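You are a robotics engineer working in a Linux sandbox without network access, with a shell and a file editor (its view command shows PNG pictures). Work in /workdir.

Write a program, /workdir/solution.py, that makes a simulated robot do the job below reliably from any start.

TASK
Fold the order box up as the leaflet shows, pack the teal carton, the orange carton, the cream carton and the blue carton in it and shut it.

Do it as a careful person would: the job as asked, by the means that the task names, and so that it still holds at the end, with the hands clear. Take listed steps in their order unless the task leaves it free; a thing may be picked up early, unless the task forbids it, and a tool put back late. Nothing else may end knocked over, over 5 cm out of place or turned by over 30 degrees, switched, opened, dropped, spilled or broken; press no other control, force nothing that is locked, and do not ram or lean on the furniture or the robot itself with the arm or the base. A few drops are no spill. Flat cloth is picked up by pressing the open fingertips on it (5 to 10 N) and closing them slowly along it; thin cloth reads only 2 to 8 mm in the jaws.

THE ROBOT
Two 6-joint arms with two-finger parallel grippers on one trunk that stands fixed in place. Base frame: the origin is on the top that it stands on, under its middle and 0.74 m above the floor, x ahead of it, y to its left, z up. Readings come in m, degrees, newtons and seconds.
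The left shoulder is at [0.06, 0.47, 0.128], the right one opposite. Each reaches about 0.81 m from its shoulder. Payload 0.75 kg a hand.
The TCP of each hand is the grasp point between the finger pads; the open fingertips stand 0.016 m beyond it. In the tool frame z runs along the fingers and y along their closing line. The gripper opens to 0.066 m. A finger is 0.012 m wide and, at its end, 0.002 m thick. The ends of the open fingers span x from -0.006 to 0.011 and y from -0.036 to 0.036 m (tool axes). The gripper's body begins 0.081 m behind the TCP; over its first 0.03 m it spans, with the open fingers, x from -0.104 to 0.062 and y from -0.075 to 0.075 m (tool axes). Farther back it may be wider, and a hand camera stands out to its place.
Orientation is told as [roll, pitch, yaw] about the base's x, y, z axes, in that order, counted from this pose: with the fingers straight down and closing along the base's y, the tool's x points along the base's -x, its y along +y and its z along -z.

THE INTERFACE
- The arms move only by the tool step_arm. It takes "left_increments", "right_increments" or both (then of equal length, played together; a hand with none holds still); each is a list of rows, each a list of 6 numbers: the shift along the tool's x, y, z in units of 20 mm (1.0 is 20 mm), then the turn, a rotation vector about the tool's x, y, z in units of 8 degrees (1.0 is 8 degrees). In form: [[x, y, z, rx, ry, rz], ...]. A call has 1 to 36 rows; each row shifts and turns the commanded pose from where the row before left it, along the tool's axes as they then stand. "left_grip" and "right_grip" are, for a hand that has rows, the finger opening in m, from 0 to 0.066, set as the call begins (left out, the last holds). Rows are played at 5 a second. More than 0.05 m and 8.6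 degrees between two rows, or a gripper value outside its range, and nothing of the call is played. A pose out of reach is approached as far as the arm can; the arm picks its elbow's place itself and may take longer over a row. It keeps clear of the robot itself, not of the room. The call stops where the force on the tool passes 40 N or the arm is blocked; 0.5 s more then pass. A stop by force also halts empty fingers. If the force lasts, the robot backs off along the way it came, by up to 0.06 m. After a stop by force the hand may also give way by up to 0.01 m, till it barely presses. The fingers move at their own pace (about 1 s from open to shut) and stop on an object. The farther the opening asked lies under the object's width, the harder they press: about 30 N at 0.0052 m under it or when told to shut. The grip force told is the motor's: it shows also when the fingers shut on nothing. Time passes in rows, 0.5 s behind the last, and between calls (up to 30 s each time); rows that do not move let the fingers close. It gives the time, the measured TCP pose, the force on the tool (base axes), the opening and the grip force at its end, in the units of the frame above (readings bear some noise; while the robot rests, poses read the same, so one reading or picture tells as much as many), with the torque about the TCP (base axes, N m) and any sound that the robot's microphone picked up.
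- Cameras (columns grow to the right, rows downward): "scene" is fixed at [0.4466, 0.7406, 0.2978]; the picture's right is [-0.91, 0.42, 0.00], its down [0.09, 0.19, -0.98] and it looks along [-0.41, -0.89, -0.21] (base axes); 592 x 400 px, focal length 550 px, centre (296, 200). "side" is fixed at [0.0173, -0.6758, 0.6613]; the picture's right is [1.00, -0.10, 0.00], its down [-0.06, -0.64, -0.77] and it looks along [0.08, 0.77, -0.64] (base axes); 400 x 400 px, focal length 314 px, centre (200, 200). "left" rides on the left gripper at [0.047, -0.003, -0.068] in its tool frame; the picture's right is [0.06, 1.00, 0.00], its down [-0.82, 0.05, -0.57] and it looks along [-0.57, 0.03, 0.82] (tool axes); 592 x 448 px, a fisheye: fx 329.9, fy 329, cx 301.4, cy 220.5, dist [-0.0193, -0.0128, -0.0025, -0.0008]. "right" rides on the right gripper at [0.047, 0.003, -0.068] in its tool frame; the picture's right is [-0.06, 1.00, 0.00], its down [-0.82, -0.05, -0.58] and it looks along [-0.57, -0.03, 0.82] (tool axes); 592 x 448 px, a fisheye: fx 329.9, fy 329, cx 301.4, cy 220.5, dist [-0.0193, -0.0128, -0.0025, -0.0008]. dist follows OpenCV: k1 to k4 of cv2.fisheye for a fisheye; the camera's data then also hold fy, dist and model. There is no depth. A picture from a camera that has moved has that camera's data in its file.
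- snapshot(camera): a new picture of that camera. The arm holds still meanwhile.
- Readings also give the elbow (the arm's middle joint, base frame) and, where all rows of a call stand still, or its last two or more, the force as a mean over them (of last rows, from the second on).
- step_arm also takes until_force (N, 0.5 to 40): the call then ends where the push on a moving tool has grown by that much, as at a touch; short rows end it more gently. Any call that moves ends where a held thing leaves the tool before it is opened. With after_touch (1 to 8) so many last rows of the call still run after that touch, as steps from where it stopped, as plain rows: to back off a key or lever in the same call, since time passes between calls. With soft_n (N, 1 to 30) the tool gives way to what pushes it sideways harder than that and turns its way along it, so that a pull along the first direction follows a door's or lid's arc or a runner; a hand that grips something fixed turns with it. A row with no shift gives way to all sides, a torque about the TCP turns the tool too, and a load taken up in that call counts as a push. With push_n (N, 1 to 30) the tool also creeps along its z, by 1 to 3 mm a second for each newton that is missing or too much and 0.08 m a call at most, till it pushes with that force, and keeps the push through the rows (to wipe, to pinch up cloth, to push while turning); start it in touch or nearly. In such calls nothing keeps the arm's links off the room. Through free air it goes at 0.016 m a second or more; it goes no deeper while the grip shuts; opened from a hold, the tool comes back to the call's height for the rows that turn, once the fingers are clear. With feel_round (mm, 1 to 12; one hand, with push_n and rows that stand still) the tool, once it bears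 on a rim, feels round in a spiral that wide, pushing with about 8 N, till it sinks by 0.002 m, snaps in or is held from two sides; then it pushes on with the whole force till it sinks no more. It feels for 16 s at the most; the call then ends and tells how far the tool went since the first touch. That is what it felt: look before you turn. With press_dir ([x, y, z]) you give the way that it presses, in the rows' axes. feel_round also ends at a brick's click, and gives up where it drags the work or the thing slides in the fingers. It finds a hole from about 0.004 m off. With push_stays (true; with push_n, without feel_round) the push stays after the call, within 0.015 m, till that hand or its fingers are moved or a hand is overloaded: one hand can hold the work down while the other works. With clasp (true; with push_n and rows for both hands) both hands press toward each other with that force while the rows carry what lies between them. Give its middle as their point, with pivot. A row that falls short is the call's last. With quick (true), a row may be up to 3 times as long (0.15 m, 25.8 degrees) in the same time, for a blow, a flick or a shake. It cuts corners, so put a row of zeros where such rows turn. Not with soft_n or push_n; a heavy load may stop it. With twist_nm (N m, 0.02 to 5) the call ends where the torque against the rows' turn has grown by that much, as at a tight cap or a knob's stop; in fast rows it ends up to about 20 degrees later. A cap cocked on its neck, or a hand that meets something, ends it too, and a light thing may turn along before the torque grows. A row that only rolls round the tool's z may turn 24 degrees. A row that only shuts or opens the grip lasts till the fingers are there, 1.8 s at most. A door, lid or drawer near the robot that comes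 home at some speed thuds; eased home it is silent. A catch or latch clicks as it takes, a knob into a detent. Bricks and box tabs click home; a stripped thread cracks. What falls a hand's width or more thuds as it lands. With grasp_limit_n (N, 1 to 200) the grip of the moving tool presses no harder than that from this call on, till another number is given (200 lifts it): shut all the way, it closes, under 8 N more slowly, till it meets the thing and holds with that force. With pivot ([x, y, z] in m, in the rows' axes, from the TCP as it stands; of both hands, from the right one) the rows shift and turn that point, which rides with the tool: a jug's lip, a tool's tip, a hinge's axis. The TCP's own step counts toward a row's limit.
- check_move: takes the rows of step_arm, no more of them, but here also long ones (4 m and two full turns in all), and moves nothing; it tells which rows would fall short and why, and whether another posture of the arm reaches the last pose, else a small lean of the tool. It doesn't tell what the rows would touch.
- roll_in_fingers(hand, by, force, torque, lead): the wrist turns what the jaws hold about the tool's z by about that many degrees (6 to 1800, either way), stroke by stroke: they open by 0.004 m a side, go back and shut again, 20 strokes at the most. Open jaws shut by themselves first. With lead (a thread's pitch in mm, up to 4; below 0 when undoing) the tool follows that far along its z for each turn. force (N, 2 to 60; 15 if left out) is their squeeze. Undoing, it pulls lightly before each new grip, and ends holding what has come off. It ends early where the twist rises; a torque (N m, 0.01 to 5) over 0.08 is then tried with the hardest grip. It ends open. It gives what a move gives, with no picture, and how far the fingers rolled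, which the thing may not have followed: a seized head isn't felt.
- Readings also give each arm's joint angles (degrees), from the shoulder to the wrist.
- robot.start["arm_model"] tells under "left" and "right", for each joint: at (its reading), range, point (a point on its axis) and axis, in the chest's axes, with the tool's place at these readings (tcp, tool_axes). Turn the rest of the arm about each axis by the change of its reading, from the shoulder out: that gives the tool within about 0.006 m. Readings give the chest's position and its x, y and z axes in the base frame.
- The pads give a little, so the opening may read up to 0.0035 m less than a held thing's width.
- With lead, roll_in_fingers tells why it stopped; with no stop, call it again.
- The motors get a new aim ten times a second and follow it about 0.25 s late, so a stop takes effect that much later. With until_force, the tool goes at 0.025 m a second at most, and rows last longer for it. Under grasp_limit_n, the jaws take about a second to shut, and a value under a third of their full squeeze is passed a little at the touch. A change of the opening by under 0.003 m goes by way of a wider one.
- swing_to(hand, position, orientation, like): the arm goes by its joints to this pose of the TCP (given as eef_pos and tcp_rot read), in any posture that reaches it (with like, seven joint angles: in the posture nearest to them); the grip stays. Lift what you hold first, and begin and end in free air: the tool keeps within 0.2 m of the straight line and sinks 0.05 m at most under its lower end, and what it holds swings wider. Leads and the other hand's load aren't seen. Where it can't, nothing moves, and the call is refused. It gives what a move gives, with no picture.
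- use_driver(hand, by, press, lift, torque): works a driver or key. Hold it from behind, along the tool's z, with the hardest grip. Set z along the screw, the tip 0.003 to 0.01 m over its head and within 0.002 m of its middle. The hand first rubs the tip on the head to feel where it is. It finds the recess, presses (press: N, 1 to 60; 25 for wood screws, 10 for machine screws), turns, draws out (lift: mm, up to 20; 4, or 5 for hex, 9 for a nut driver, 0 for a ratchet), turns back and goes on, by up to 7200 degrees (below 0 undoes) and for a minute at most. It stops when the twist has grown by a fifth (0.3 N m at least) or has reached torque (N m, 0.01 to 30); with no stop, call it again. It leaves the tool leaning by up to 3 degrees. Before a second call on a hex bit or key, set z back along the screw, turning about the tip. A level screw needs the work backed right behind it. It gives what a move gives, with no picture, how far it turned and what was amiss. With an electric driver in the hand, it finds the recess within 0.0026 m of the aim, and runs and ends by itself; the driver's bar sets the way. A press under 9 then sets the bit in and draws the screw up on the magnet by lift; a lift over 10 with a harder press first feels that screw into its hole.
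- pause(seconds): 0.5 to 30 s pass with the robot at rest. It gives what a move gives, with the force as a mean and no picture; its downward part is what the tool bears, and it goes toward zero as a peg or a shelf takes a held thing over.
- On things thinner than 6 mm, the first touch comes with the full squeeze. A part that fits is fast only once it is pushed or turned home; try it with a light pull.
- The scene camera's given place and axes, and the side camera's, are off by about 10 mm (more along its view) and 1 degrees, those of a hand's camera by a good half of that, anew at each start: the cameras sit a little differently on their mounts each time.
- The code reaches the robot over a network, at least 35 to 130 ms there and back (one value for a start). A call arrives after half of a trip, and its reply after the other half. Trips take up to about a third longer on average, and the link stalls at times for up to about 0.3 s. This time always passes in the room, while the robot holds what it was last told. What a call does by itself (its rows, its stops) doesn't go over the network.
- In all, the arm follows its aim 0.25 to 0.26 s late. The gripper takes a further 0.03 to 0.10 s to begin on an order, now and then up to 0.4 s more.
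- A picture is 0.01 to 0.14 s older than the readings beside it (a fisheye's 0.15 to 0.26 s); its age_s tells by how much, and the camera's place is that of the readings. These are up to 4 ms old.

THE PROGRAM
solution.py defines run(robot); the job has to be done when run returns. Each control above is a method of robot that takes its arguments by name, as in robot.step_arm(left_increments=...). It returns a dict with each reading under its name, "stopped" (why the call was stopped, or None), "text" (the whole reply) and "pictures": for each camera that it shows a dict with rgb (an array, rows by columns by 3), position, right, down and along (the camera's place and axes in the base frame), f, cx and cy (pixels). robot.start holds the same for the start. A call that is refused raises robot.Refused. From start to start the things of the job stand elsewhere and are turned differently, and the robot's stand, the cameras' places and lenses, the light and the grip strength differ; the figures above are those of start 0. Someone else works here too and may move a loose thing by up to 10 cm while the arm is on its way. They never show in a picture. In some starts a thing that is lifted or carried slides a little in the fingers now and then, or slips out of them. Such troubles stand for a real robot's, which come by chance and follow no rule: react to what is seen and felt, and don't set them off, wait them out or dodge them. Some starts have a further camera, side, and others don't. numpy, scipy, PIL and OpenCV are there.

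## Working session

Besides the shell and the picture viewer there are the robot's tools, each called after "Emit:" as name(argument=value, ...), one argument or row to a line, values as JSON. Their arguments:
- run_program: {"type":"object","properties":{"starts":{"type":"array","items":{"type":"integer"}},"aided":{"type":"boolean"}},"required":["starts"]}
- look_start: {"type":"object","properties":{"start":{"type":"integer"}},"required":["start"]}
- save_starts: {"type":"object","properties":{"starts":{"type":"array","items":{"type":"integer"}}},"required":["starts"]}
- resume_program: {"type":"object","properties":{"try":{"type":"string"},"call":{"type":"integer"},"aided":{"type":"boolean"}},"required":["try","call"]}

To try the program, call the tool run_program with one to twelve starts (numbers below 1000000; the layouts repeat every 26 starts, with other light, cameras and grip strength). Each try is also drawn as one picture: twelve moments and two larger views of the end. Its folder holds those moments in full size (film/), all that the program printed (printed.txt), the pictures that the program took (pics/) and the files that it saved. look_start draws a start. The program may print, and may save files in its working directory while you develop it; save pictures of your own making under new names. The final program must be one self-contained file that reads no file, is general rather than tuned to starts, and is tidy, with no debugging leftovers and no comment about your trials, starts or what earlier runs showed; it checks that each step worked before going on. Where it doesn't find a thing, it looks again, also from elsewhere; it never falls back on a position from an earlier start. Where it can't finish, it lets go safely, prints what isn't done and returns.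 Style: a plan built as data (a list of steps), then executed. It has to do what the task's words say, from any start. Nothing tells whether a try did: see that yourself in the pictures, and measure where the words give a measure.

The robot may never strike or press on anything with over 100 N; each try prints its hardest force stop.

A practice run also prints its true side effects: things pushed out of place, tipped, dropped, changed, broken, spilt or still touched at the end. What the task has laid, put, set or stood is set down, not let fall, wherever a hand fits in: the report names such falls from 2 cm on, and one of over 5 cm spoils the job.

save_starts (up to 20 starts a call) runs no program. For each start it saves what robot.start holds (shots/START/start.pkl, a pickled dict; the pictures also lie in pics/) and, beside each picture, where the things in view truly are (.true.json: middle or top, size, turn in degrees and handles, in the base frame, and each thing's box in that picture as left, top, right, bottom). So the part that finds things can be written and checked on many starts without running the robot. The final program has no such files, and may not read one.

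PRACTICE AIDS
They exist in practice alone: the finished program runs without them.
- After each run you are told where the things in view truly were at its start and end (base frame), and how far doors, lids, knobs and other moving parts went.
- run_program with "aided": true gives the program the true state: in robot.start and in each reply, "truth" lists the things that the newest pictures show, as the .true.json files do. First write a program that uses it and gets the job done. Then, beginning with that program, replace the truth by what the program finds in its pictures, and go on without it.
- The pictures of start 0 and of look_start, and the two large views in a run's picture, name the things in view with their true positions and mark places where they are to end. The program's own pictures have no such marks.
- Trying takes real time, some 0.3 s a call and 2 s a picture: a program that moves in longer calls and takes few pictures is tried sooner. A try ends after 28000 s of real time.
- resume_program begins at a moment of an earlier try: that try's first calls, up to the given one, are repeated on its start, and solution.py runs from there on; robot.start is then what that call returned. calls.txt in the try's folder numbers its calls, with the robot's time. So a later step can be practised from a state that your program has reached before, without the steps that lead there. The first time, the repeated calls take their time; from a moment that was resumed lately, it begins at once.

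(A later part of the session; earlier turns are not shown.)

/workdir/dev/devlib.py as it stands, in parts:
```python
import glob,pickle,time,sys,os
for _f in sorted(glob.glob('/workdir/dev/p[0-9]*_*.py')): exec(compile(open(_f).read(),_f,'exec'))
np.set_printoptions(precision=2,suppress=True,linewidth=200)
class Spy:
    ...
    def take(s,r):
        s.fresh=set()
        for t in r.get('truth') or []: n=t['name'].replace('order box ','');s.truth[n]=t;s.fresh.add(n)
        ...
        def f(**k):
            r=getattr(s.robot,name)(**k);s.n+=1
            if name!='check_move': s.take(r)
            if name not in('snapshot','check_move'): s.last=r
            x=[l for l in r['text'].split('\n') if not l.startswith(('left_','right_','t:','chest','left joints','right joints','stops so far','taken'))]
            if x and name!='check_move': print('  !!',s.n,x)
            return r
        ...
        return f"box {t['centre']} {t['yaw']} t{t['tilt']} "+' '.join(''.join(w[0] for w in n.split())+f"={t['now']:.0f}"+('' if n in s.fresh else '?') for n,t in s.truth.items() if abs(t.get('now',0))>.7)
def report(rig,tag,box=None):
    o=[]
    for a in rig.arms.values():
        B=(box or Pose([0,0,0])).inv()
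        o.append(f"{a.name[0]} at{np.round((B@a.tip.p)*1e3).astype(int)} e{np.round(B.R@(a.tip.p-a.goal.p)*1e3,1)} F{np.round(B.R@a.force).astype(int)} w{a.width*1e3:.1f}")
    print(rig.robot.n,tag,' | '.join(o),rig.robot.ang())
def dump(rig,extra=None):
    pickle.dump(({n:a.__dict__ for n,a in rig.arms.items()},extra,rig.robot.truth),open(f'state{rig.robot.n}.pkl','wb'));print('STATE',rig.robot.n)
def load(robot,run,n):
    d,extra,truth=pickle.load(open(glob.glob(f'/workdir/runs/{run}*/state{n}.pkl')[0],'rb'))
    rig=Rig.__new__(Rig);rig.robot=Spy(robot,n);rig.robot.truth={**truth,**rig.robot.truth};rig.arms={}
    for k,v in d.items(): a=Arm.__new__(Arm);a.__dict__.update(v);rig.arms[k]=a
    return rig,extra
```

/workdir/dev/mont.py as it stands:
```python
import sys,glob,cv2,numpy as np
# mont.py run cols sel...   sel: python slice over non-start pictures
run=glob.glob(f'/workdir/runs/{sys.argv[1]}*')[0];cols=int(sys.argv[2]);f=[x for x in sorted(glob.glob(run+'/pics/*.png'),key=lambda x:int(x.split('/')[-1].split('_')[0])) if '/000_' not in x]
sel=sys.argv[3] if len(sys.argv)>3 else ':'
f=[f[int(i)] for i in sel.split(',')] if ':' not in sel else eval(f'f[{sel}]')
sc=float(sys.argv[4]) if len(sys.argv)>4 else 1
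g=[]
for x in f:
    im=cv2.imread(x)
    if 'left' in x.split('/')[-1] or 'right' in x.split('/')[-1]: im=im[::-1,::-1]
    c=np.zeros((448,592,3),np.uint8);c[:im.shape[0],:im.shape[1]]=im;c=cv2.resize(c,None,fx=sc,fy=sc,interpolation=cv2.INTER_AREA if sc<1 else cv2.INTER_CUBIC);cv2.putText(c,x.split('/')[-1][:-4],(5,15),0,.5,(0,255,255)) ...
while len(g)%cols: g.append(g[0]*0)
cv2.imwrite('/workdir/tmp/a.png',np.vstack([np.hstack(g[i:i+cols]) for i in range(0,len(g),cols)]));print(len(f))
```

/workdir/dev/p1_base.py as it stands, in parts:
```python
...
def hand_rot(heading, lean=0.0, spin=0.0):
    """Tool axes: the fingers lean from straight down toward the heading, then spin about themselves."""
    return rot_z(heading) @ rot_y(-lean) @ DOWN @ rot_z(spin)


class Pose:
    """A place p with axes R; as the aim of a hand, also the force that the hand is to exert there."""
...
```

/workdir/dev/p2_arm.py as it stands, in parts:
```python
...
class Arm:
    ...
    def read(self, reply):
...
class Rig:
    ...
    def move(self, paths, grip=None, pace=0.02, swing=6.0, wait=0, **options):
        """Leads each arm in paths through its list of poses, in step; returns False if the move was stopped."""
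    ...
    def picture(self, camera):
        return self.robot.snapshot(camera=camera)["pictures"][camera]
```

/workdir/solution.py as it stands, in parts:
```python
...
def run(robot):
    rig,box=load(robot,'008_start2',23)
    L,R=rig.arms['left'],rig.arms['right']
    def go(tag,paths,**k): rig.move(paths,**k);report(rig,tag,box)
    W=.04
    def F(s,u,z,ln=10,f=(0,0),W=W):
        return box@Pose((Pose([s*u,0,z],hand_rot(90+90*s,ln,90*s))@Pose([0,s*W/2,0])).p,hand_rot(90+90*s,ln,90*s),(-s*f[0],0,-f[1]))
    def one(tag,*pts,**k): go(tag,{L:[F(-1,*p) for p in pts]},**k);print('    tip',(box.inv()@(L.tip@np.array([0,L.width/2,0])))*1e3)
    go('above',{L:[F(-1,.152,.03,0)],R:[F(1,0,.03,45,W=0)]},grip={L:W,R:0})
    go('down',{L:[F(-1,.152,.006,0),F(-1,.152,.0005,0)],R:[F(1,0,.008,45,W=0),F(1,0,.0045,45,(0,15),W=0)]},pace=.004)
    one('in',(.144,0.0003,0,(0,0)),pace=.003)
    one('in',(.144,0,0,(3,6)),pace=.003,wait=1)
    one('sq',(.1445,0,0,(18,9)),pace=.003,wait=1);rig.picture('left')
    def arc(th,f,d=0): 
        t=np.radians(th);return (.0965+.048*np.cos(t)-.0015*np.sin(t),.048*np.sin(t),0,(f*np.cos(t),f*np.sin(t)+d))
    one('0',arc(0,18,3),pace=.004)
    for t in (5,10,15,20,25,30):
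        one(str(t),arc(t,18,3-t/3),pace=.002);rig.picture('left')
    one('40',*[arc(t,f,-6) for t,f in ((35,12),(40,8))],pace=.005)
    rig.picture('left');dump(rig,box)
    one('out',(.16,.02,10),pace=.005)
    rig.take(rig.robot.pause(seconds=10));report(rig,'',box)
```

Emit:
resume_program(
  try="008_start2",
  call=23,
  aided=true,
)

```text
start 2: the program ran to its end; ended at 58 s after 23 calls; force stops 0; side effects: order is still touched; picture: runs/013_start2/film.png
truly, at the start (base frame, m): order box middle [0.154, 0.023, 0.002], turned -84.0 degrees; teal carton middle [0.082, -0.196, 0.014], turned -92.0 degrees; order box inside top [0.156, 0.023, 0.003], turned -84.0 degrees; orange carton middle [0.075, -0.276, 0.013], turned -98.0 degrees; cream carton middle [0.175, -0.204, 0.013], turned -98.0 degrees; blue carton middle [0.168, -0.284, 0.014], turned -92.0 degrees; order box left lid wing middle [0.33, 0.153, 0.002], turned to 0.0 degrees (shut 90.0, open 0.0); picking tray middle [0.126, -0.24, 0.006], turned -95.0 degrees; order box left back ear middle [0.236, 0.153, 0.002], turned to 0.0 degrees (shut 90.0, open 0.0); order box right lid wing middle [0.355, -0.066, 0.002], turned to 0.0 degrees (shut 90.0, open 0.0); order box right back ear middle [0.262, -0.087, 0.002], turned to 0.0 degrees (shut 90.0, open 0.0)
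truly, at the end (base frame, m): order box middle [0.155, 0.023, 0.002], turned -84.0 degrees; teal carton middle [0.082, -0.196, 0.014], turned -92.0 degrees; order box inside top [0.156, 0.023, 0.003], turned -84.0 degrees; orange carton middle [0.075, -0.276, 0.013], turned -98.0 degrees; cream carton middle [0.175, -0.204, 0.013], turned -98.0 degrees; blue carton middle [0.168, -0.284, 0.014], turned -92.0 degrees; order box left side middle [0.141, 0.143, 0.002], turned to 0.0 degrees (shut 90.0, open 0.0); order box back wall middle [0.25, 0.033, 0.002], turned to 0.0 degrees (shut 90.0, open 0.0); order box front wall middle [0.059, 0.012, 0.002], turned to 0.0 degrees (shut 90.0, open 0.0); order box left back ear middle [0.236, 0.153, 0.002], turned to 0.2 degrees (shut 90.0, open 0.0); order box right side middle [0.168, -0.097, 0.002], turned to 0.0 degrees (shut 90.0, open 0.0); order box left front ear middle [0.045, 0.132, 0.002], turned to 0.1 degrees (shut 90.0, open 0.0); order box wall top middle [0.032, 0.009, 0.002], turned to -0.0 degrees (shut 90.0, open 0.0); order box right back ear middle [0.262, -0.087, 0.002], turned to 0.1 degrees (shut 90.0, open 0.0); order box right front ear middle [0.071, -0.108, 0.002], turned to -0.0 degrees (shut 90.0, open 0.0); order box inner wall middle [0.005, 0.006, 0.002], turned to -0.0 degrees (shut 90.0, open 0.0)
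truly, parts that move: order box left lid wing turns from 90 (shut) to 0 (open) degrees: 0 at the start, 0 to 0 on the way, 0 at the end; order box left back ear turns from 90 (shut) to 0 (open) degrees: 0 at the start, 0 to 0.2 on the way, 0.2 at the end; order box right lid wing turns from 90 (shut) to 0 (open) degrees: 0 at the start, 0 to 0 on the way, 0 at the end; order box right back ear turns from 90 (shut) to 0 (open) degrees: 0 at the start, 0 to 0.1 on the way, 0.1 at the end; order box right side turns from 90 (shut) to 0 (open) degrees: 0 at the start, 0 to 0 on the way, 0 at the end; order box left side turns from 90 (shut) to 0 (open) degrees: 0 at the start, 0 to 0 on the way, 0 at the end; order box back wall turns from 90 (shut) to 0 (open) degrees: -0 at the start, -0 to 0.1 on the way, 0 at the end; order box lid turns from 90 (shut) to 0 (open) degrees: 0 at the start, 0 to 0 on the way, 0 at the end
.2  0.2  2.5] F[-1  0 12] w38.9 | r at[ 2 -1  3] e[ 1.6 -1.5 -1.2] F[ 6 -3 21] w0.0 box [0.154, 0.023, 0.002] -84.0 t0 
26 in l at[-131    0    4] e[-6.6  0.2  3.4] F[-20  -2  16] w36.3 | r at[ 2 -1  3] e[ 1.6 -1.5 -1.3] F[ 7 -2 21] w0.0 box [0.154, 0.023, 0.002] -84.0 t0 
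    tip [-148.74    0.27    4.02]
27 in l at[-130    0    4] e[-6.1  0.3  3.6] F[-24  -2  20] w35.5 | r at[ 1 -2  3] e[ 1.5 -1.6 -1.2] F[ 7 -3 21] w0.0 box [0.154, 0.023, 0.002] -84.0 t0 
    tip [-147.89    0.33    3.92]
28 sq l at[-106    2    5] e[18.2  2.   5.3] F[-8  0  1] w40.0 | r at[ 1 -2  3] e[ 1.5 -1.6 -1.2] F[ 7 -2 21] w0.0 box [0.154, 0.023, 0.002] -84.0 t0 
    tip [-126.29    1.93    4.07]
30 0 l at[-104    2    7] e[20.6  2.3  7.4] F[-6  1 -1] w40.0 | r at[ 1 -2  3] e[ 1.5 -1.6 -1.1] F[ 7 -3 22] w0.0 box [0.154, 0.023, 0.002] -84.0 t0 
    tip [-123.89    2.15    6.04]
31 5 l at[-102    2   13] e[22.5  1.7  8.9] F[-2  1 -6] w40.0 | r at[ 1 -2  3] e[ 1.5 -1.6 -1.1] F[ 8 -2 22] w0.0 box [0.154, 0.023, 0.002] -84.0 t0 
    tip [-121.66    1.68   11.56]
33 10 l at[-103    1   16] e[20.9  1.4  7.2] F[ 0  1 -6] w40.0 | r at[ 1 -2  3] e[ 1.4 -1.6 -1.1] F[ 6 -2 20] w0.0 box [0.154, 0.023, 0.002] -84.0 t0 
    tip [-122.52    1.31   14.09]
35 15 l at[-101    2   19] e[21.4  1.6  6.7] F[-1  2 -6] w40.0 | r at[ 1 -2  3] e[ 1.3 -1.5 -1. ] F[ 5 -1 21] w0.0 box [0.154, 0.023, 0.002] -84.0 t0 
    tip [-121.01    1.56   17.62]
37 20 l at[-101    1   22] e[19.8  1.2  5.9] F[-1  1 -5] w40.0 | r at[ 1 -2  3] e[ 1.3 -1.5 -1. ] F[ 5 -2 21] w0.0 box [0.154, 0.023, 0.002] -84.0 t0 
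    tip [-121.26    1.15   20.92]
39 25 l at[-101    1   26] e[18.4  0.7  5.7] F[ 0  2 -7] w40.0 | r at[ 1 -1  4] e[ 1.3 -1.5 -1. ] F[ 4 -2 20] w0.0 box [0.154, 0.023, 0.002] -84.0 t0 
    tip [-120.96    0.66   24.61]
41 30 l at[-99   1  31] e[18.1  0.6  6.9] F[-3  0 -4] w40.0 | r at[ 1 -1  4] e[ 1.3 -1.5 -1. ] F[ 5 -2 20] w0.0 box [0.154, 0.023, 0.002] -84.0 t0 
    tip [-119.14    0.53   29.54]
43 40 l at[-105    0   34] e[ 7.2 -0.2  3.1] F[-1  2 -5] w40.0 | r at[ 1 -1  4] e[ 1.3 -1.5 -1. ] F[ 4 -2 21] w0.0 box [0.154, 0.023, 0.002] -84.0 t0 
    tip [-125.12   -0.2    33.41]
STATE 44
45 out l at[-141    0   21] e[-0.7 -0.4 -2.5] F[ 9 -1 -2] w40.0 | r at[ 1 -1  4] e[ 1.2 -1.5 -1. ] F[ 5 -2 20] w0.0 box [0.154, 0.023, 0.002] -84.0 t0 
    tip [-160.66   -0.3    17.56]
46  l at[-142    0   21] e[-1.7 -0.3 -2.5] F[ 4  0 -1] w40.0 | r at[ 1 -1  4] e[ 1.2 -1.5 -1. ] F[ 5 -2 20] w0.0 box [0.155, 0.023, 0.002] -84.0 t0
```

```bash
cd /workdir; python3 - <<'E'
s=open('solution.py').read()
s=s.replace(".03,0)]",".03,8)]").replace(".006,0)",".006,8)").replace(".0005,0)",".0005,8)").replace("0.0003,0,(0,0)","0.0005,8,(0,0)").replace("(.144,0,0,(3,6))","(.144,0,8,(3,6))").replace("(.1445,0,0,(18,9))","(.1445,0,8,(18,9))").replace("np.sin(t),0,(f","np.sin(t),8,(f")
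s=s.replace("    one('out'","    #one('out'").replace("    rig.take(rig.robot.pause","    one('out',(.16,.02,10),pace=.005)#")
open('solution.py','w').write(s)
d=open('dev/devlib.py').read()
d=d.replace("def report(rig,tag,box=None):\n    o=[]\n    for a in rig.arms.values():","def report(rig,tag,box=None,arms=None):\n    o=[]\n    for a in arms or rig.arms.values():")
open('dev/devlib.py','w').write(d)
E
sed -i 's/report(rig,tag,box)/report(rig,tag,box,paths)/' solution.py; cat solution.py | tail -18
```

```text
    W=.04
    def F(s,u,z,ln=10,f=(0,0),W=W):
        return box@Pose((Pose([s*u,0,z],hand_rot(90+90*s,ln,90*s))@Pose([0,s*W/2,0])).p,hand_rot(90+90*s,ln,90*s),(-s*f[0],0,-f[1]))
    def one(tag,*pts,**k): go(tag,{L:[F(-1,*p) for p in pts]},**k);print('    tip',(box.inv()@(L.tip@np.array([0,L.width/2,0])))*1e3)
    go('above',{L:[F(-1,.152,.03,8)],R:[F(1,0,.03,45,W=0)]},grip={L:W,R:0})
    go('down',{L:[F(-1,.152,.006,8),F(-1,.152,.0005,8)],R:[F(1,0,.008,45,W=0),F(1,0,.0045,45,(0,15),W=0)]},pace=.004)
    one('in',(.144,0.0005,8,(0,0)),pace=.003)
    one('in',(.144,0,8,(3,6)),pace=.003,wait=1)
    one('sq',(.1445,0,8,(18,9)),pace=.003,wait=1);rig.picture('left')
    def arc(th,f,d=0): 
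        t=np.radians(th);return (.0965+.048*np.cos(t)-.0015*np.sin(t),.048*np.sin(t),8,(f*np.cos(t),f*np.sin(t)+d))
    one('0',arc(0,18,3),pace=.004)
    for t in (5,10,15,20,25,30):
        one(str(t),arc(t,18,3-t/3),pace=.002);rig.picture('left')
    one('40',*[arc(t,f,-6) for t,f in ((35,12),(40,8))],pace=.005)
    rig.picture('left');dump(rig,box)
    #one('out',(.16,.02,10),pace=.005)
    one('out',(.16,.02,10),pace=.005)#(seconds=10));report(rig,'',box)
```

Emit:
resume_program(
  try="008_start2",
  call=23,
  aided=true,
)

```text
start 2: the program ran to its end; ended at 48 s after 22 calls; force stops 0; side effects: order is still touched; picture: runs/014_start2/film.png
truly, at the start (base frame, m): order box middle [0.154, 0.023, 0.002], turned -84.0 degrees; teal carton middle [0.082, -0.196, 0.014], turned -92.0 degrees; order box inside top [0.156, 0.023, 0.003], turned -84.0 degrees; orange carton middle [0.075, -0.276, 0.013], turned -98.0 degrees; cream carton middle [0.175, -0.204, 0.013], turned -98.0 degrees; blue carton middle [0.168, -0.284, 0.014], turned -92.0 degrees; order box left lid wing middle [0.33, 0.153, 0.002], turned to 0.0 degrees (shut 90.0, open 0.0); picking tray middle [0.126, -0.24, 0.006], turned -95.0 degrees; order box left back ear middle [0.236, 0.153, 0.002], turned to 0.0 degrees (shut 90.0, open 0.0); order box right lid wing middle [0.355, -0.066, 0.002], turned to 0.0 degrees (shut 90.0, open 0.0); order box right back ear middle [0.262, -0.087, 0.002], turned to 0.0 degrees (shut 90.0, open 0.0)
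truly, at the end (base frame, m): order box middle [0.155, 0.022, 0.002], turned -84.0 degrees; teal carton middle [0.082, -0.196, 0.014], turned -92.0 degrees; order box inside top [0.156, 0.023, 0.003], turned -84.0 degrees; orange carton middle [0.075, -0.276, 0.013], turned -98.0 degrees; cream carton middle [0.175, -0.204, 0.013], turned -98.0 degrees; blue carton middle [0.168, -0.284, 0.014], turned -92.0 degrees; order box left side middle [0.142, 0.142, 0.005], turned to 7.6 degrees (shut 90.0, open 0.0); order box back wall middle [0.25, 0.033, 0.002], turned to 0.1 degrees (shut 90.0, open 0.0); order box front wall middle [0.059, 0.012, 0.002], turned to 0.0 degrees (shut 90.0, open 0.0); order box left back ear middle [0.236, 0.152, 0.005], turned to 0.1 degrees (shut 90.0, open 0.0); order box left front ear middle [0.045, 0.131, 0.005], turned to 0.0 degrees (shut 90.0, open 0.0); order box right side middle [0.168, -0.098, 0.002], turned to 0.0 degrees (shut 90.0, open 0.0); order box wall top middle [0.032, 0.009, 0.002], turned to -0.0 degrees (shut 90.0, open 0.0); order box right back ear middle [0.262, -0.087, 0.002], turned to 0.1 degrees (shut 90.0, open 0.0); order box right front ear middle [0.071, -0.108, 0.002], turned to 0.0 degrees (shut 90.0, open 0.0); order box inner wall middle [0.005, 0.006, 0.002], turned to -0.0 degrees (shut 90.0, open 0.0)
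truly, parts that move: order box left lid wing turns from 90 (shut) to 0 (open) degrees: 0 at the start, 0 to 0 on the way, 0 at the end; order box left back ear turns from 90 (shut) to 0 (open) degrees: 0 at the start, 0 to 0.1 on the way, 0.1 at the end; order box right lid wing turns from 90 (shut) to 0 (open) degrees: 0 at the start, 0 to 0 on the way, 0 at the end; order box right back ear turns from 90 (shut) to 0 (open) degrees: 0 at the start, 0 to 0.1 on the way, 0.1 at the end; order box right side turns from 90 (shut) to 0 (open) degrees: 0 at the start, 0 to 0 on the way, 0 at the end; order box left side turns from 90 (shut) to 0 (open) degrees: 0 at the start, 0 to 24 on the way, 7.6 at the end; order box back wall turns from 90 (shut) to 0 (open) degrees: -0 at the start, -0 to 0.1 on the way, 0.1 at the end; order box lid turns from 90 (shut) to 0 (open) degrees: 0 at the start, 0 to 0 on the way, 0 at the end
24 above l at[-133    0   31] e[-0.9  0.  -1.6] F[ 8  3 -2] w40.0 | r at[-1 -1 28] e[-0.6 -0.8 -1.6] F[-1  0  4] w0.0 box [0.154, 0.023, 0.002] -84.0 t0 
25 down l at[-133   -1    3] e[-0.9 -1.5  0.1] F[1 0 8] w40.2 | r at[ 1 -2  3] e[ 1.3 -2.  -1. ] F[ 6 -2 20] w0.0 box [0.154, 0.023, 0.002] -84.0 t0 
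26 in l at[-132   -1    3] e[-7.4 -1.3 -0. ] F[-18  -2  12] w42.6 box [0.154, 0.023, 0.002] -84.0 t0 
    tip [-152.71   -1.37    0.77]
27 in l at[-131   -1    3] e[-7.  -1.3  0.3] F[-21  -2  19] w43.4 box [0.154, 0.023, 0.002] -84.0 t0 
    tip [-152.73   -1.4     0.59]
28 sq l at[-122    0    4] e[ 2.7 -0.3  1. ] F[-23  -2   9] w43.4 box [0.154, 0.023, 0.002] -84.0 t0 
    tip [-143.41   -0.58    0.59]
30 0 l at[-121    0    4] e[ 3.4 -0.4  1.2] F[-17  -2   4] w44.2 box [0.154, 0.023, 0.002] -84.0 t0 
    tip [-143.19   -0.56    0.77]
31 5 l at[-121    0    5] e[ 3.  -0.5 -2.3] F[-16   1 -10] w43.7 box [0.154, 0.023, 0.002] -84.0 t0 ls=1
    tip [-143.04   -0.64    1.44]
33 10 l at[-121    0    8] e[ 2.4 -0.3 -3. ] F[-15   0 -10] w43.5 box [0.154, 0.023, 0.002] -84.0 t0 ls=5
    tip [-142.85   -0.45    4.88]
35 15 l at[-121    0   11] e[ 1.5 -0.1 -4.4] F[-16   1 -10] w43.8 box [0.155, 0.022, 0.002] -84.0 t0 ls=8
    tip [-142.81   -0.26    7.63]
37 20 l at[-121    0   14] e[ 0.7 -0.  -4.8] F[-17   1  -8] w43.8 box [0.155, 0.022, 0.002] -84.0 t0 ls=13
    tip [-142.24   -0.27   11.27]
39 25 l at[-119    0   19] e[ 0.4 -0.1 -4.1] F[-17   1  -9] w43.8 box [0.155, 0.022, 0.002] -84.0 t0 ls=18
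    tip [-140.81   -0.33   15.79]
41 30 l at[-118    0   23] e[-0.1 -0.  -3.6] F[-17   1  -6] w43.8 box [0.155, 0.022, 0.002] -84.0 t0 ls=24
    tip [-139.27   -0.29   20.14]
43 40 l at[-105    0   37] e[7.1 0.  3.8] F[ 0  0 -7] w40.0 box [0.155, 0.022, 0.002] -84.0 t0 ls=8
    tip [-125.07   -0.24   34.05]
STATE 44
45 out l at[-141   -1   21] e[-0.3 -0.6 -2.6] F[ 7  0 -2] w40.0 box [0.155, 0.022, 0.002] -84.0 t0 ls=8
    tip [-160.26   -0.71   17.39]
```

```bash
cd /workdir
python3 dev/mont.py 014 3 -8: 0.75
```

```text
8
```

View /workdir/tmp/a.png

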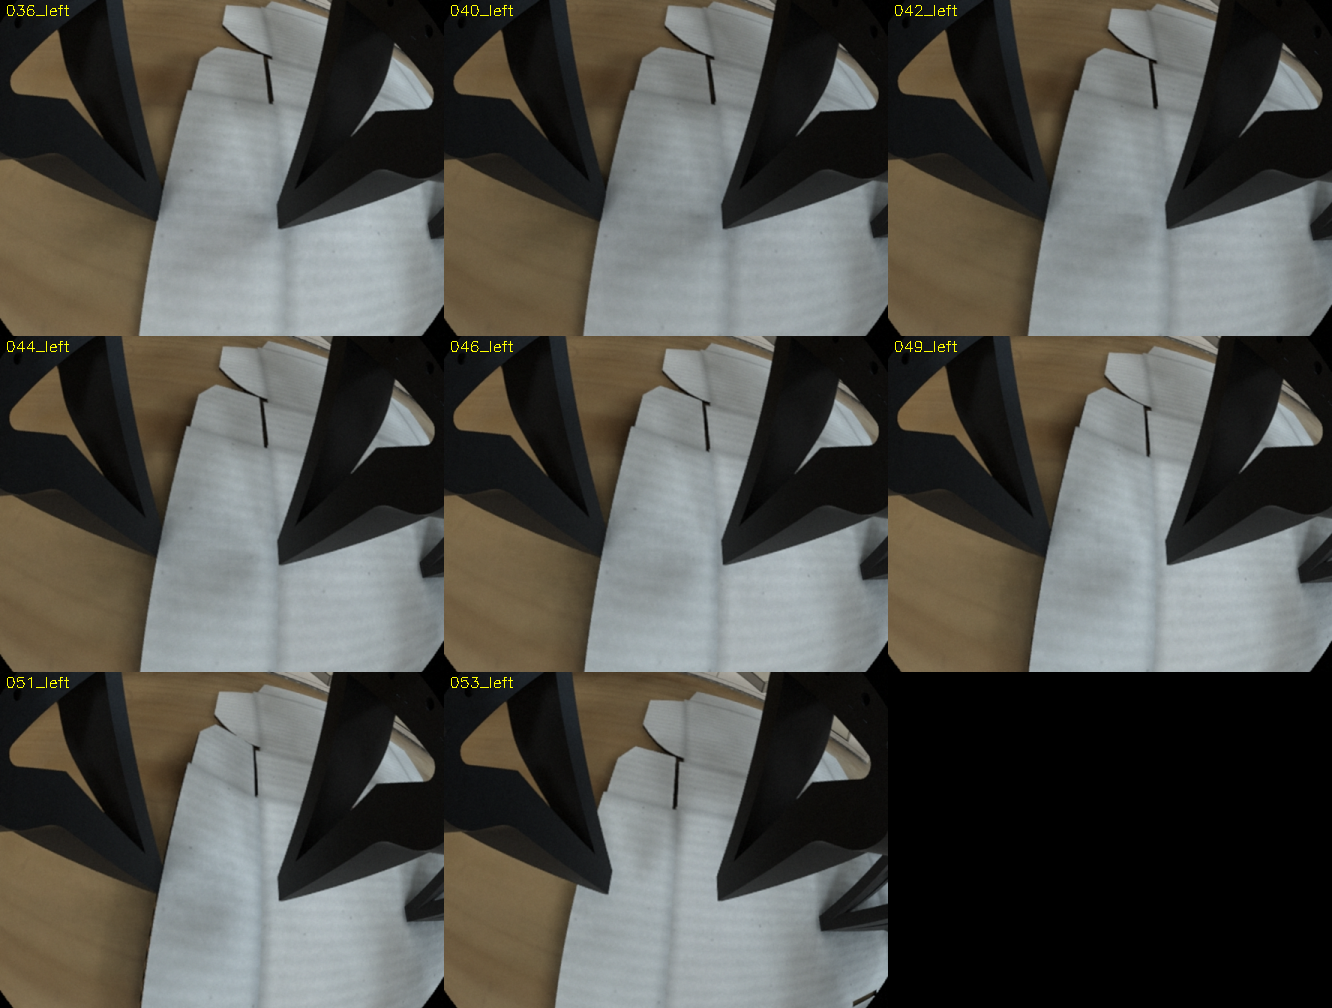

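```bash
cd /workdir; cat > solution.py <<'E'
import sys; sys.path.insert(0,'/workdir/dev')
import devlib; from devlib import *
def run(robot):
    rig,box=load(robot,'014_start2',44)
    L,R=rig.arms['left'],rig.arms['right']
    def go(tag,paths,**k): rig.move(paths,**k);report(rig,tag,box,paths)
    W=.05
    def F(s,u,z,ln=10,f=(0,0),W=W):
        return box@Pose((Pose([s*u,0,z],hand_rot(90+90*s,ln,90*s))@Pose([0,s*W/2,0])).p,hand_rot(90+90*s,ln,90*s),(-s*f[0],0,-f[1]))
    def one(tag,*pts,**k): go(tag,{L:[F(-1,*p) for p in pts]},**k);print('    tip',(box.inv()@(L.tip@np.array([0,L.width/2,0])))*1e3)
    def arc(th,r,ln,f=4): 
        t=np.radians(th);return (.0965+r*np.cos(t)+.0015*np.sin(t),.0015+r*np.sin(t)-.0015*np.cos(t),ln,(f*np.sin(t),-f*np.cos(t)))
    one('out',(.16,.03,45),(.152,.004,45),grip={L:W},pace=.008)
    one('under',(.14,.004,45),pace=.003)
    one('30',*[arc(t,.04,45) for t in (15,20,30)],pace=.004)
    one('60',*[arc(t,.038,35) for t in (40,50,60)],pace=.004)
    one('out',(.15,.015,35),pace=.006)
    for top in (90,105,120,135):
        one(str(top),*[arc(t,.036,35) for t in range(top-45,top+1,15)],pace=.005)
        one('out',arc(top-25,.038,35,0),arc(top-50,.04,35,0),pace=.006)
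        rig.take(rig.robot.pause(seconds=5));report(rig,'',box,[L])
    rig.picture('side');rig.take(rig.robot.pause(seconds=30));report(rig,'',box,[L]);dump(rig,box)
E
```

```text
(no output)
```

Emit:
resume_program(
  try="014_start2",
  call=44,
  aided=true,
)

```text
start 2: the program ran to its end; ended at 128 s after 19 calls; force stops 0; side effects: order is still touched; order left side is still touched; picture: runs/015_start2/film.png
truly, at the start (base frame, m): order box middle [0.154, 0.023, 0.002], turned -84.0 degrees; teal carton middle [0.082, -0.196, 0.014], turned -92.0 degrees; order box inside top [0.156, 0.023, 0.003], turned -84.0 degrees; orange carton middle [0.075, -0.276, 0.013], turned -98.0 degrees; cream carton middle [0.175, -0.204, 0.013], turned -98.0 degrees; blue carton middle [0.168, -0.284, 0.014], turned -92.0 degrees; order box left lid wing middle [0.33, 0.153, 0.002], turned to 0.0 degrees (shut 90.0, open 0.0); picking tray middle [0.126, -0.24, 0.006], turned -95.0 degrees; order box left back ear middle [0.236, 0.153, 0.002], turned to 0.0 degrees (shut 90.0, open 0.0); order box right lid wing middle [0.355, -0.066, 0.002], turned to 0.0 degrees (shut 90.0, open 0.0); order box right back ear middle [0.262, -0.087, 0.002], turned to 0.0 degrees (shut 90.0, open 0.0)
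truly, at the end (base frame, m): order box middle [0.155, 0.023, 0.002], turned -84.0 degrees; teal carton middle [0.082, -0.196, 0.014], turned -92.0 degrees; order box inside top [0.156, 0.023, 0.003], turned -84.0 degrees; orange carton middle [0.075, -0.276, 0.013], turned -98.0 degrees; cream carton middle [0.175, -0.204, 0.013], turned -98.0 degrees; blue carton middle [0.168, -0.284, 0.014], turned -92.0 degrees; order box left side middle [0.144, 0.124, 0.025], turned to 77.1 degrees (shut 90.0, open 0.0); order box back wall middle [0.25, 0.033, 0.002], turned to 0.1 degrees (shut 90.0, open 0.0); order box front wall middle [0.06, 0.013, 0.002], turned to 0.0 degrees (shut 90.0, open 0.0); order box left back ear middle [0.238, 0.135, 0.025], turned to -1.2 degrees (shut 90.0, open 0.0); order box left front ear middle [0.047, 0.115, 0.025], turned to -1.2 degrees (shut 90.0, open 0.0); order box right side middle [0.168, -0.097, 0.002], turned to 0.1 degrees (shut 90.0, open 0.0); order box wall top middle [0.032, 0.01, 0.002], turned to -0.0 degrees (shut 90.0, open 0.0); order box right back ear middle [0.262, -0.086, 0.002], turned to 0.1 degrees (shut 90.0, open 0.0); order box right front ear middle [0.071, -0.107, 0.002], turned to -0.0 degrees (shut 90.0, open 0.0); order box inner wall middle [0.006, 0.007, 0.002], turned to -0.0 degrees (shut 90.0, open 0.0)
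truly, parts that move: order box left lid wing turns from 90 (shut) to 0 (open) degrees: 0 at the start, 0 to 0 on the way, 0 at the end; order box left back ear turns from 90 (shut) to 0 (open) degrees: 0 at the start, -1.3 to 0.1 on the way, -1.2 at the end; order box right lid wing turns from 90 (shut) to 0 (open) degrees: 0 at the start, 0 to 0 on the way, 0 at the end; order box right back ear turns from 90 (shut) to 0 (open) degrees: 0 at the start, 0 to 0.1 on the way, 0.1 at the end; order box right side turns from 90 (shut) to 0 (open) degrees: 0 at the start, 0 to 0.1 on the way, 0.1 at the end; order box left side turns from 90 (shut) to 0 (open) degrees: 0 at the start, 0 to 135.1 on the way, 77.1 at the end; order box back wall turns from 90 (shut) to 0 (open) degrees: -0 at the start, -0 to 0.1 on the way, 0.1 at the end; order box lid turns from 90 (shut) to 0 (open) degrees: 0 at the start, 0 to 0 on the way, 0 at the end
45 out l at[-137    0   20] e[-2.4  0.4 -1.8] F[-7  0 14] w49.8 box [0.155, 0.022, 0.002] -84.0 t0 ls=8
    tip [-154.43    0.6     2.33]
46 under l at[-123    3   20] e[-0.4  2.7 -1.7] F[-6  1  2] w49.9 box [0.155, 0.022, 0.002] -84.0 t0 ls=8
    tip [-140.5     2.78    2.53]
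47 30 l at[-115    2   37] e[-0.8  2.5 -1.2] F[-4  4 -8] w51.0 box [0.155, 0.022, 0.002] -84.0 t0 ls=28
    tip [-133.11    2.44   18.72]
48 60 l at[-97   2  47] e[-1.   1.6 -0.8] F[-11   0  -4] w51.0 box [0.155, 0.023, 0.002] -84.0 t0 ls=56
    tip [-118.2     1.51   32.52]
49 out l at[-132    2   28] e[-2.   2.5 -1.7] F[ 7  2 -3] w49.9 box [0.155, 0.023, 0.002] -84.0 t0 ls=25
    tip [-151.99    2.43   13.34]
50 90 l at[-77   2  51] e[ 0.1  1.7 -0.4] F[-11   1   0] w50.9 box [0.155, 0.023, 0.002] -84.0 t0 ls=88
    tip [-98.23   1.65  36.68]
51 out l at[-110    0   39] e[-2.   0.3 -1.6] F[ 5  1 -3] w49.9 box [0.155, 0.023, 0.002] -84.0 t0 ls=43
    tip [-130.03    0.39   24.48]
52  l at[-110    1   39] e[-2.7  1.2 -1.9] F[ 3  1 -3] w49.9 box [0.155, 0.023, 0.002] -84.0 t0 ls=43
53 105 l at[-69   1  50] e[-1.3  0.7 -0.9] F[-11  -1   4] w50.6 box [0.155, 0.023, 0.002] -84.0 t0 ls=102
    tip [-90.19   0.52  35.56]
54 out l at[-102    0   46] e[-2.  -0.2 -2.1] F[ 7 -1  0] w49.9 box [0.155, 0.023, 0.002] -84.0 t0 ls=51
    tip [-122.72   -0.2    31.47]
55  l at[-103    1   45] e[-3.1  1.1 -2.4] F[ 6  2 -4] w49.9 box [0.155, 0.023, 0.002] -84.0 t0 ls=50
56 120 l at[-59   1  48] e[0.3 0.7 0. ] F[-10   0   2] w50.4 box [0.155, 0.023, 0.002] -84.0 t0 ls=120
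    tip [-79.59   0.61  33.23]
57 out l at[-93   2  50] e[-1.9  2.  -2.5] F[ 6  2 -3] w50.1 box [0.155, 0.023, 0.002] -84.0 t0 ls=65
    tip [-113.59    2.01   36.07]
58  l at[-94   3  50] e[-2.5  2.6 -2.9] F[ 5  2 -2] w50.1 box [0.155, 0.023, 0.002] -84.0 t0 ls=64
59 135 l at[-52   2  42] e[ 0.1  1.6 -0.1] F[-11   0   6] w50.2 box [0.155, 0.023, 0.002] -84.0 t0 lbe=-1 ls=135 lfe=-1
    tip [-72.01   1.6   27.7 ]
60 out l at[-84  -1  52] e[-2.6 -1.2 -3.8] F[ 8  0 -1] w50.1 box [0.155, 0.023, 0.002] -84.0 t0 lbe=-1 ls=80 lfe=-1
    tip [-104.28   -1.2    37.64]
61  l at[-85  -1  51] e[-3.7 -1.4 -4.2] F[ 7 -1 -2] w50.1 box [0.155, 0.023, 0.002] -84.0 t0 lbe=-1 ls=78 lfe=-1
63  l at[-85  -1  52] e[-4.4 -0.7 -3.6] F[ 1 -1  0] w50.1 box [0.155, 0.023, 0.002] -84.0 t0 lbe=-1 ls=77 lfe=-1
STATE 63
```

```bash
cd /workdir
cat > solution.py <<'E'
import sys; sys.path.insert(0,'/workdir/dev')
import devlib; from devlib import *
def run(robot):
    rig,box=load(robot,'015_start2',63)
    L,R=rig.arms['left'],rig.arms['right']
    def go(tag,paths,**k): rig.move(paths,**k);report(rig,tag,box,paths)
    W=0
    def F(s,u,z,ln=10,f=(0,0),W=W):
        return box@Pose((Pose([s*u,0,z],hand_rot(90+90*s,ln,90*s))@Pose([0,s*W/2,0])).p,hand_rot(90+90*s,ln,90*s),(-s*f[0],0,-f[1]))
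    def one(tag,*pts,**k): go(tag,{L:[F(-1,*p) for p in pts]},**k)
    def arc(th,r,ln,f=4): 
        t=np.radians(th);return (.0965+r*np.cos(t)+.003*np.sin(t),.0015+r*np.sin(t)-.003*np.cos(t),ln,(f*np.sin(t),-f*np.cos(t)))
    def wait(s): rig.take(rig.robot.pause(seconds=s));report(rig,'',box,[L])
    go('up',{L:[F(-1,.13,.03,45,W=.05),F(-1,.13,.07,45,W=.05)]})
    one('shut',(.15,.07,45),(.15,.03,45),grip={L:0},pace=.008)
    for top,hold in ((135,30),(150,0),(165,0),(178,0),(178,30)):
        one(str(top),*[arc(t,.036,45) for t in list(range(60,top,15))+[top]],pace=.008)
        if hold: wait(hold)
        one('out',*[arc(t,.038,45,0) for t in range(top-15,40,-15)],pace=.008)
        wait(3)
    rig.picture('side');wait(30);dump(rig,box)
E
```

```text
(no output)
```

Emit:
resume_program(
  try="015_start2",
  call=63,
  aided=true,
)

```text
start 2: the program ran to its end; ended at 281 s after 21 calls; force stops 1, the hardest at 44 N; side effects: order is still touched; picture: runs/016_start2/film.png
truly, at the start (base frame, m): order box middle [0.154, 0.023, 0.002], turned -84.0 degrees; teal carton middle [0.082, -0.196, 0.014], turned -92.0 degrees; order box inside top [0.156, 0.023, 0.003], turned -84.0 degrees; orange carton middle [0.075, -0.276, 0.013], turned -98.0 degrees; cream carton middle [0.175, -0.204, 0.013], turned -98.0 degrees; blue carton middle [0.168, -0.284, 0.014], turned -92.0 degrees; order box left lid wing middle [0.33, 0.153, 0.002], turned to 0.0 degrees (shut 90.0, open 0.0); picking tray middle [0.126, -0.24, 0.006], turned -95.0 degrees; order box left back ear middle [0.236, 0.153, 0.002], turned to 0.0 degrees (shut 90.0, open 0.0); order box right lid wing middle [0.355, -0.066, 0.002], turned to 0.0 degrees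 (shut 90.0, open 0.0); order box right back ear middle [0.262, -0.087, 0.002], turned to 0.0 degrees (shut 90.0, open 0.0)
truly, at the end (base frame, m): order box middle [0.159, 0.01, 0.002], turned -83.0 degrees; teal carton middle [0.082, -0.196, 0.014], turned -92.0 degrees; order box inside top [0.16, 0.01, 0.003], turned -83.0 degrees; orange carton middle [0.075, -0.276, 0.013], turned -98.0 degrees; cream carton middle [0.175, -0.204, 0.013], turned -98.0 degrees; blue carton middle [0.168, -0.284, 0.014], turned -92.0 degrees; order box left side middle [0.147, 0.104, 0.026], turned to 93.3 degrees (shut 90.0, open 0.0); order box left back ear middle [0.234, 0.131, 0.026], turned to -35.7 degrees (shut 90.0, open 0.0); order box front wall middle [0.064, -0.002, 0.002], turned to 0.2 degrees (shut 90.0, open 0.0); order box back wall middle [0.254, 0.022, 0.002], turned to 0.0 degrees (shut 90.0, open 0.0); order box left front ear middle [0.053, 0.11, 0.027], turned to -35.7 degrees (shut 90.0, open 0.0); order box right side middle [0.174, -0.11, 0.002], turned to 0.1 degrees (shut 90.0, open 0.0); order box wall top middle [0.037, -0.005, 0.002], turned to -0.1 degrees (shut 90.0, open 0.0); order box inner wall middle [0.01, -0.009, 0.002], turned to -0.1 degrees (shut 90.0, open 0.0); order box right back ear middle [0.268, -0.098, 0.002], turned to 0.6 degrees (shut 90.0, open 0.0); order box right front ear middle [0.077, -0.122, 0.002], turned to 0.1 degrees (shut 90.0, open 0.0)
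truly, parts that move: order box left lid wing turns from 90 (shut) to 0 (open) degrees: 0 at the start, 0 to 0 on the way, 0 at the end; order box left back ear turns from 90 (shut) to 0 (open) degrees: 0 at the start, -63.8 to 0.1 on the way, -35.7 at the end; order box right lid wing turns from 90 (shut) to 0 (open) degrees: 0 at the start, 0 to 0 on the way, 0 at the end; order box right back ear turns from 90 (shut) to 0 (open) degrees: 0 at the start, 0 to 0.6 on the way, 0.6 at the end; order box left side turns from 90 (shut) to 0 (open) degrees: 7.6 at the start, 7.6 to 156.2 on the way, 93.3 at the end; order box back wall turns from 90 (shut) to 0 (open) degrees: 0.1 at the start, 0 to 0.1 on the way, 0 at the end; order box front wall turns from 90 (shut) to 0 (open) degrees: 0 at the start, 0 to 0.3 on the way, 0.2 at the end; order box right side turns from 90 (shut) to 0 (open) degrees: 0 at the start, 0 to 0.1 on the way, 0.1 at the end
64 up l at[-112    0   87] e[ 0.3 -0.2 -0.8] F[ 0 -1 -3] w49.9 box [0.155, 0.023, 0.002] -84.0 t0 lbe=-1 ls=68 lfe=-1
65 shut l at[-152    1   27] e[-2.   0.5 -2.5] F[2 0 4] w0.0 box [0.155, 0.023, 0.002] -84.0 t0 lbe=-1 ls=68 lfe=-1
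66 135 l at[-72   1  29] e[0.8 1.1 0.1] F[-9  0  5] w0.0 box [0.155, 0.023, 0.002] -84.0 t0 lbe=-1 ls=133 lfe=-1
67  l at[-71   1  28] e[ 1.7  0.9 -0.9] F[-5  0  2] w0.0 box [0.155, 0.023, 0.002] -84.0 t0 lbe=-2 ls=136 lfe=-2
68 out l at[-128    1   24] e[-2.6  1.  -2.4] F[ 2 -1  5] w0.0 box [0.155, 0.023, 0.002] -84.0 t0 lbe=-1 ls=80 lfe=-1
69  l at[-129    1   23] e[-3.2  0.9 -2.9] F[ 1 -1  4] w0.0 box [0.155, 0.023, 0.002] -84.0 t0 lbe=-1 ls=80 lfe=-1
70 150 l at[-68   0  24] e[-1.1  0.3  2.3] F[-21  -3  16] w0.0 box [0.155, 0.023, 0.001] -84.0 t0 lbe=-17 ls=144 lfe=-17
71 out l at[-128    1   23] e[-2.6  1.5 -3.4] F[-1 -2  0] w0.0 box [0.155, 0.023, 0.002] -84.0 t0 lbe=-8 ls=82 lfe=-8
72  l at[-129    1   22] e[-3.1  1.5 -3.8] F[ 0 -1  2] w0.0 box [0.155, 0.023, 0.002] -84.0 t0 lbe=-8 ls=82 lfe=-8
  !! 73 ['stopped in row 16 (left hand): the force on the tool passed its limit at 44 N (the readings are from after the stop); the commanded pose is now the measured one']
73 165 l at[-64   1  23] e[0. 0. 0.] F[-1 -1  2] w0.0 box [0.155, 0.023, 0.002] -84.0 t0 lbe=-39 ls=149 lfe=-39
74 out l at[-124    1   30] e[1.5 0.8 3.6] F[ 2 -1  4] w0.0 box [0.155, 0.022, 0.002] -84.0 t0 lbe=-16 ls=84 lfe=-16
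75  l at[-125    1   29] e[0.9 1.1 3.1] F[ 1 -1  4] w0.0 box [0.155, 0.022, 0.002] -84.0 t0 lbe=-16 ls=84 lfe=-16
76 178 l at[-51   2  23] e[ 9.4  1.7 17. ] F[-5 -2 13] w0.0 box [0.158, 0.013, 0.002] -83.0 t0 lbe=-40 ls=152 lfe=-40
77 out l at[-126    2   27] e[0.3 1.9 2.1] F[ 2 -1  5] w0.0 box [0.159, 0.013, 0.002] -83.0 t0 lbe=-21 ls=87 lfe=-21
78  l at[-127    2   26] e[-0.3  1.7  1.2] F[ 2 -1  4] w0.0 box [0.159, 0.013, 0.002] -83.0 t0 lbe=-21 ls=87 lfe=-21
79 178 l at[-55   2  19] e[ 5.4  1.6 13.7] F[-14  -1  17] w0.0 box [0.159, 0.01, 0.002] -83.0 t0 lbe=-42 ls=151 lfe=-42
80  l at[-53   2  17] e[ 7.4  1.7 11.3] F[-3  1  8] w0.0 box [0.159, 0.01, 0.002] -83.0 t0 lbe=-64 ls=156 lfe=-64
81 out l at[-125    0   28] e[1.2 0.4 2.5] F[ 1 -2  5] w0.0 box [0.159, 0.01, 0.002] -83.0 t0 lbe=-36 ls=93 lfe=-36
82  l at[-126    0   27] e[0.5 0.3 1.9] F[2 0 2] w0.0 box [0.159, 0.01, 0.002] -83.0 t0 lbe=-36 ls=93 lfe=-36
84  l at[-128    1   26] e[-1.2  0.9  0.6] F[ 0 -1  1] w0.0 box [0.159, 0.01, 0.002] -83.0 t0 lbe=-36 ls=93 lfe=-36
STATE 84
```

```bash
cd /workdir
ls runs/016_start2/film; python3 - <<'E'
import cv2,glob,numpy as np
f=sorted(glob.glob('/workdir/runs/016_start2/film/*'))
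print([cv2.imread(x).shape for x in f][:3])
im=cv2.imread(f[-1]);
s=cv2.imread(sorted(glob.glob('/workdir/runs/016_start2/pics/*side.png'))[-1])
a=cv2.resize(im,(1000,int(1000*im.shape[0]/im.shape[1])),interpolation=cv2.INTER_CUBIC);b=cv2.resize(s,(a.shape[0],a.shape[0]),interpolation=cv2.INTER_CUBIC)
cv2.imwrite('/workdir/tmp/a.png',np.hstack([a,b]))
E
```

```text
00_46s.png
01_52s.png
02_67s.png
03_77s.png
04_97s.png
05_128s.png
06_167s.png
07_177s.png
08_200s.png
09_212s.png
10_281s.png
11_281s.png
[(400, 640, 3), (400, 640, 3), (400, 640, 3)]
```

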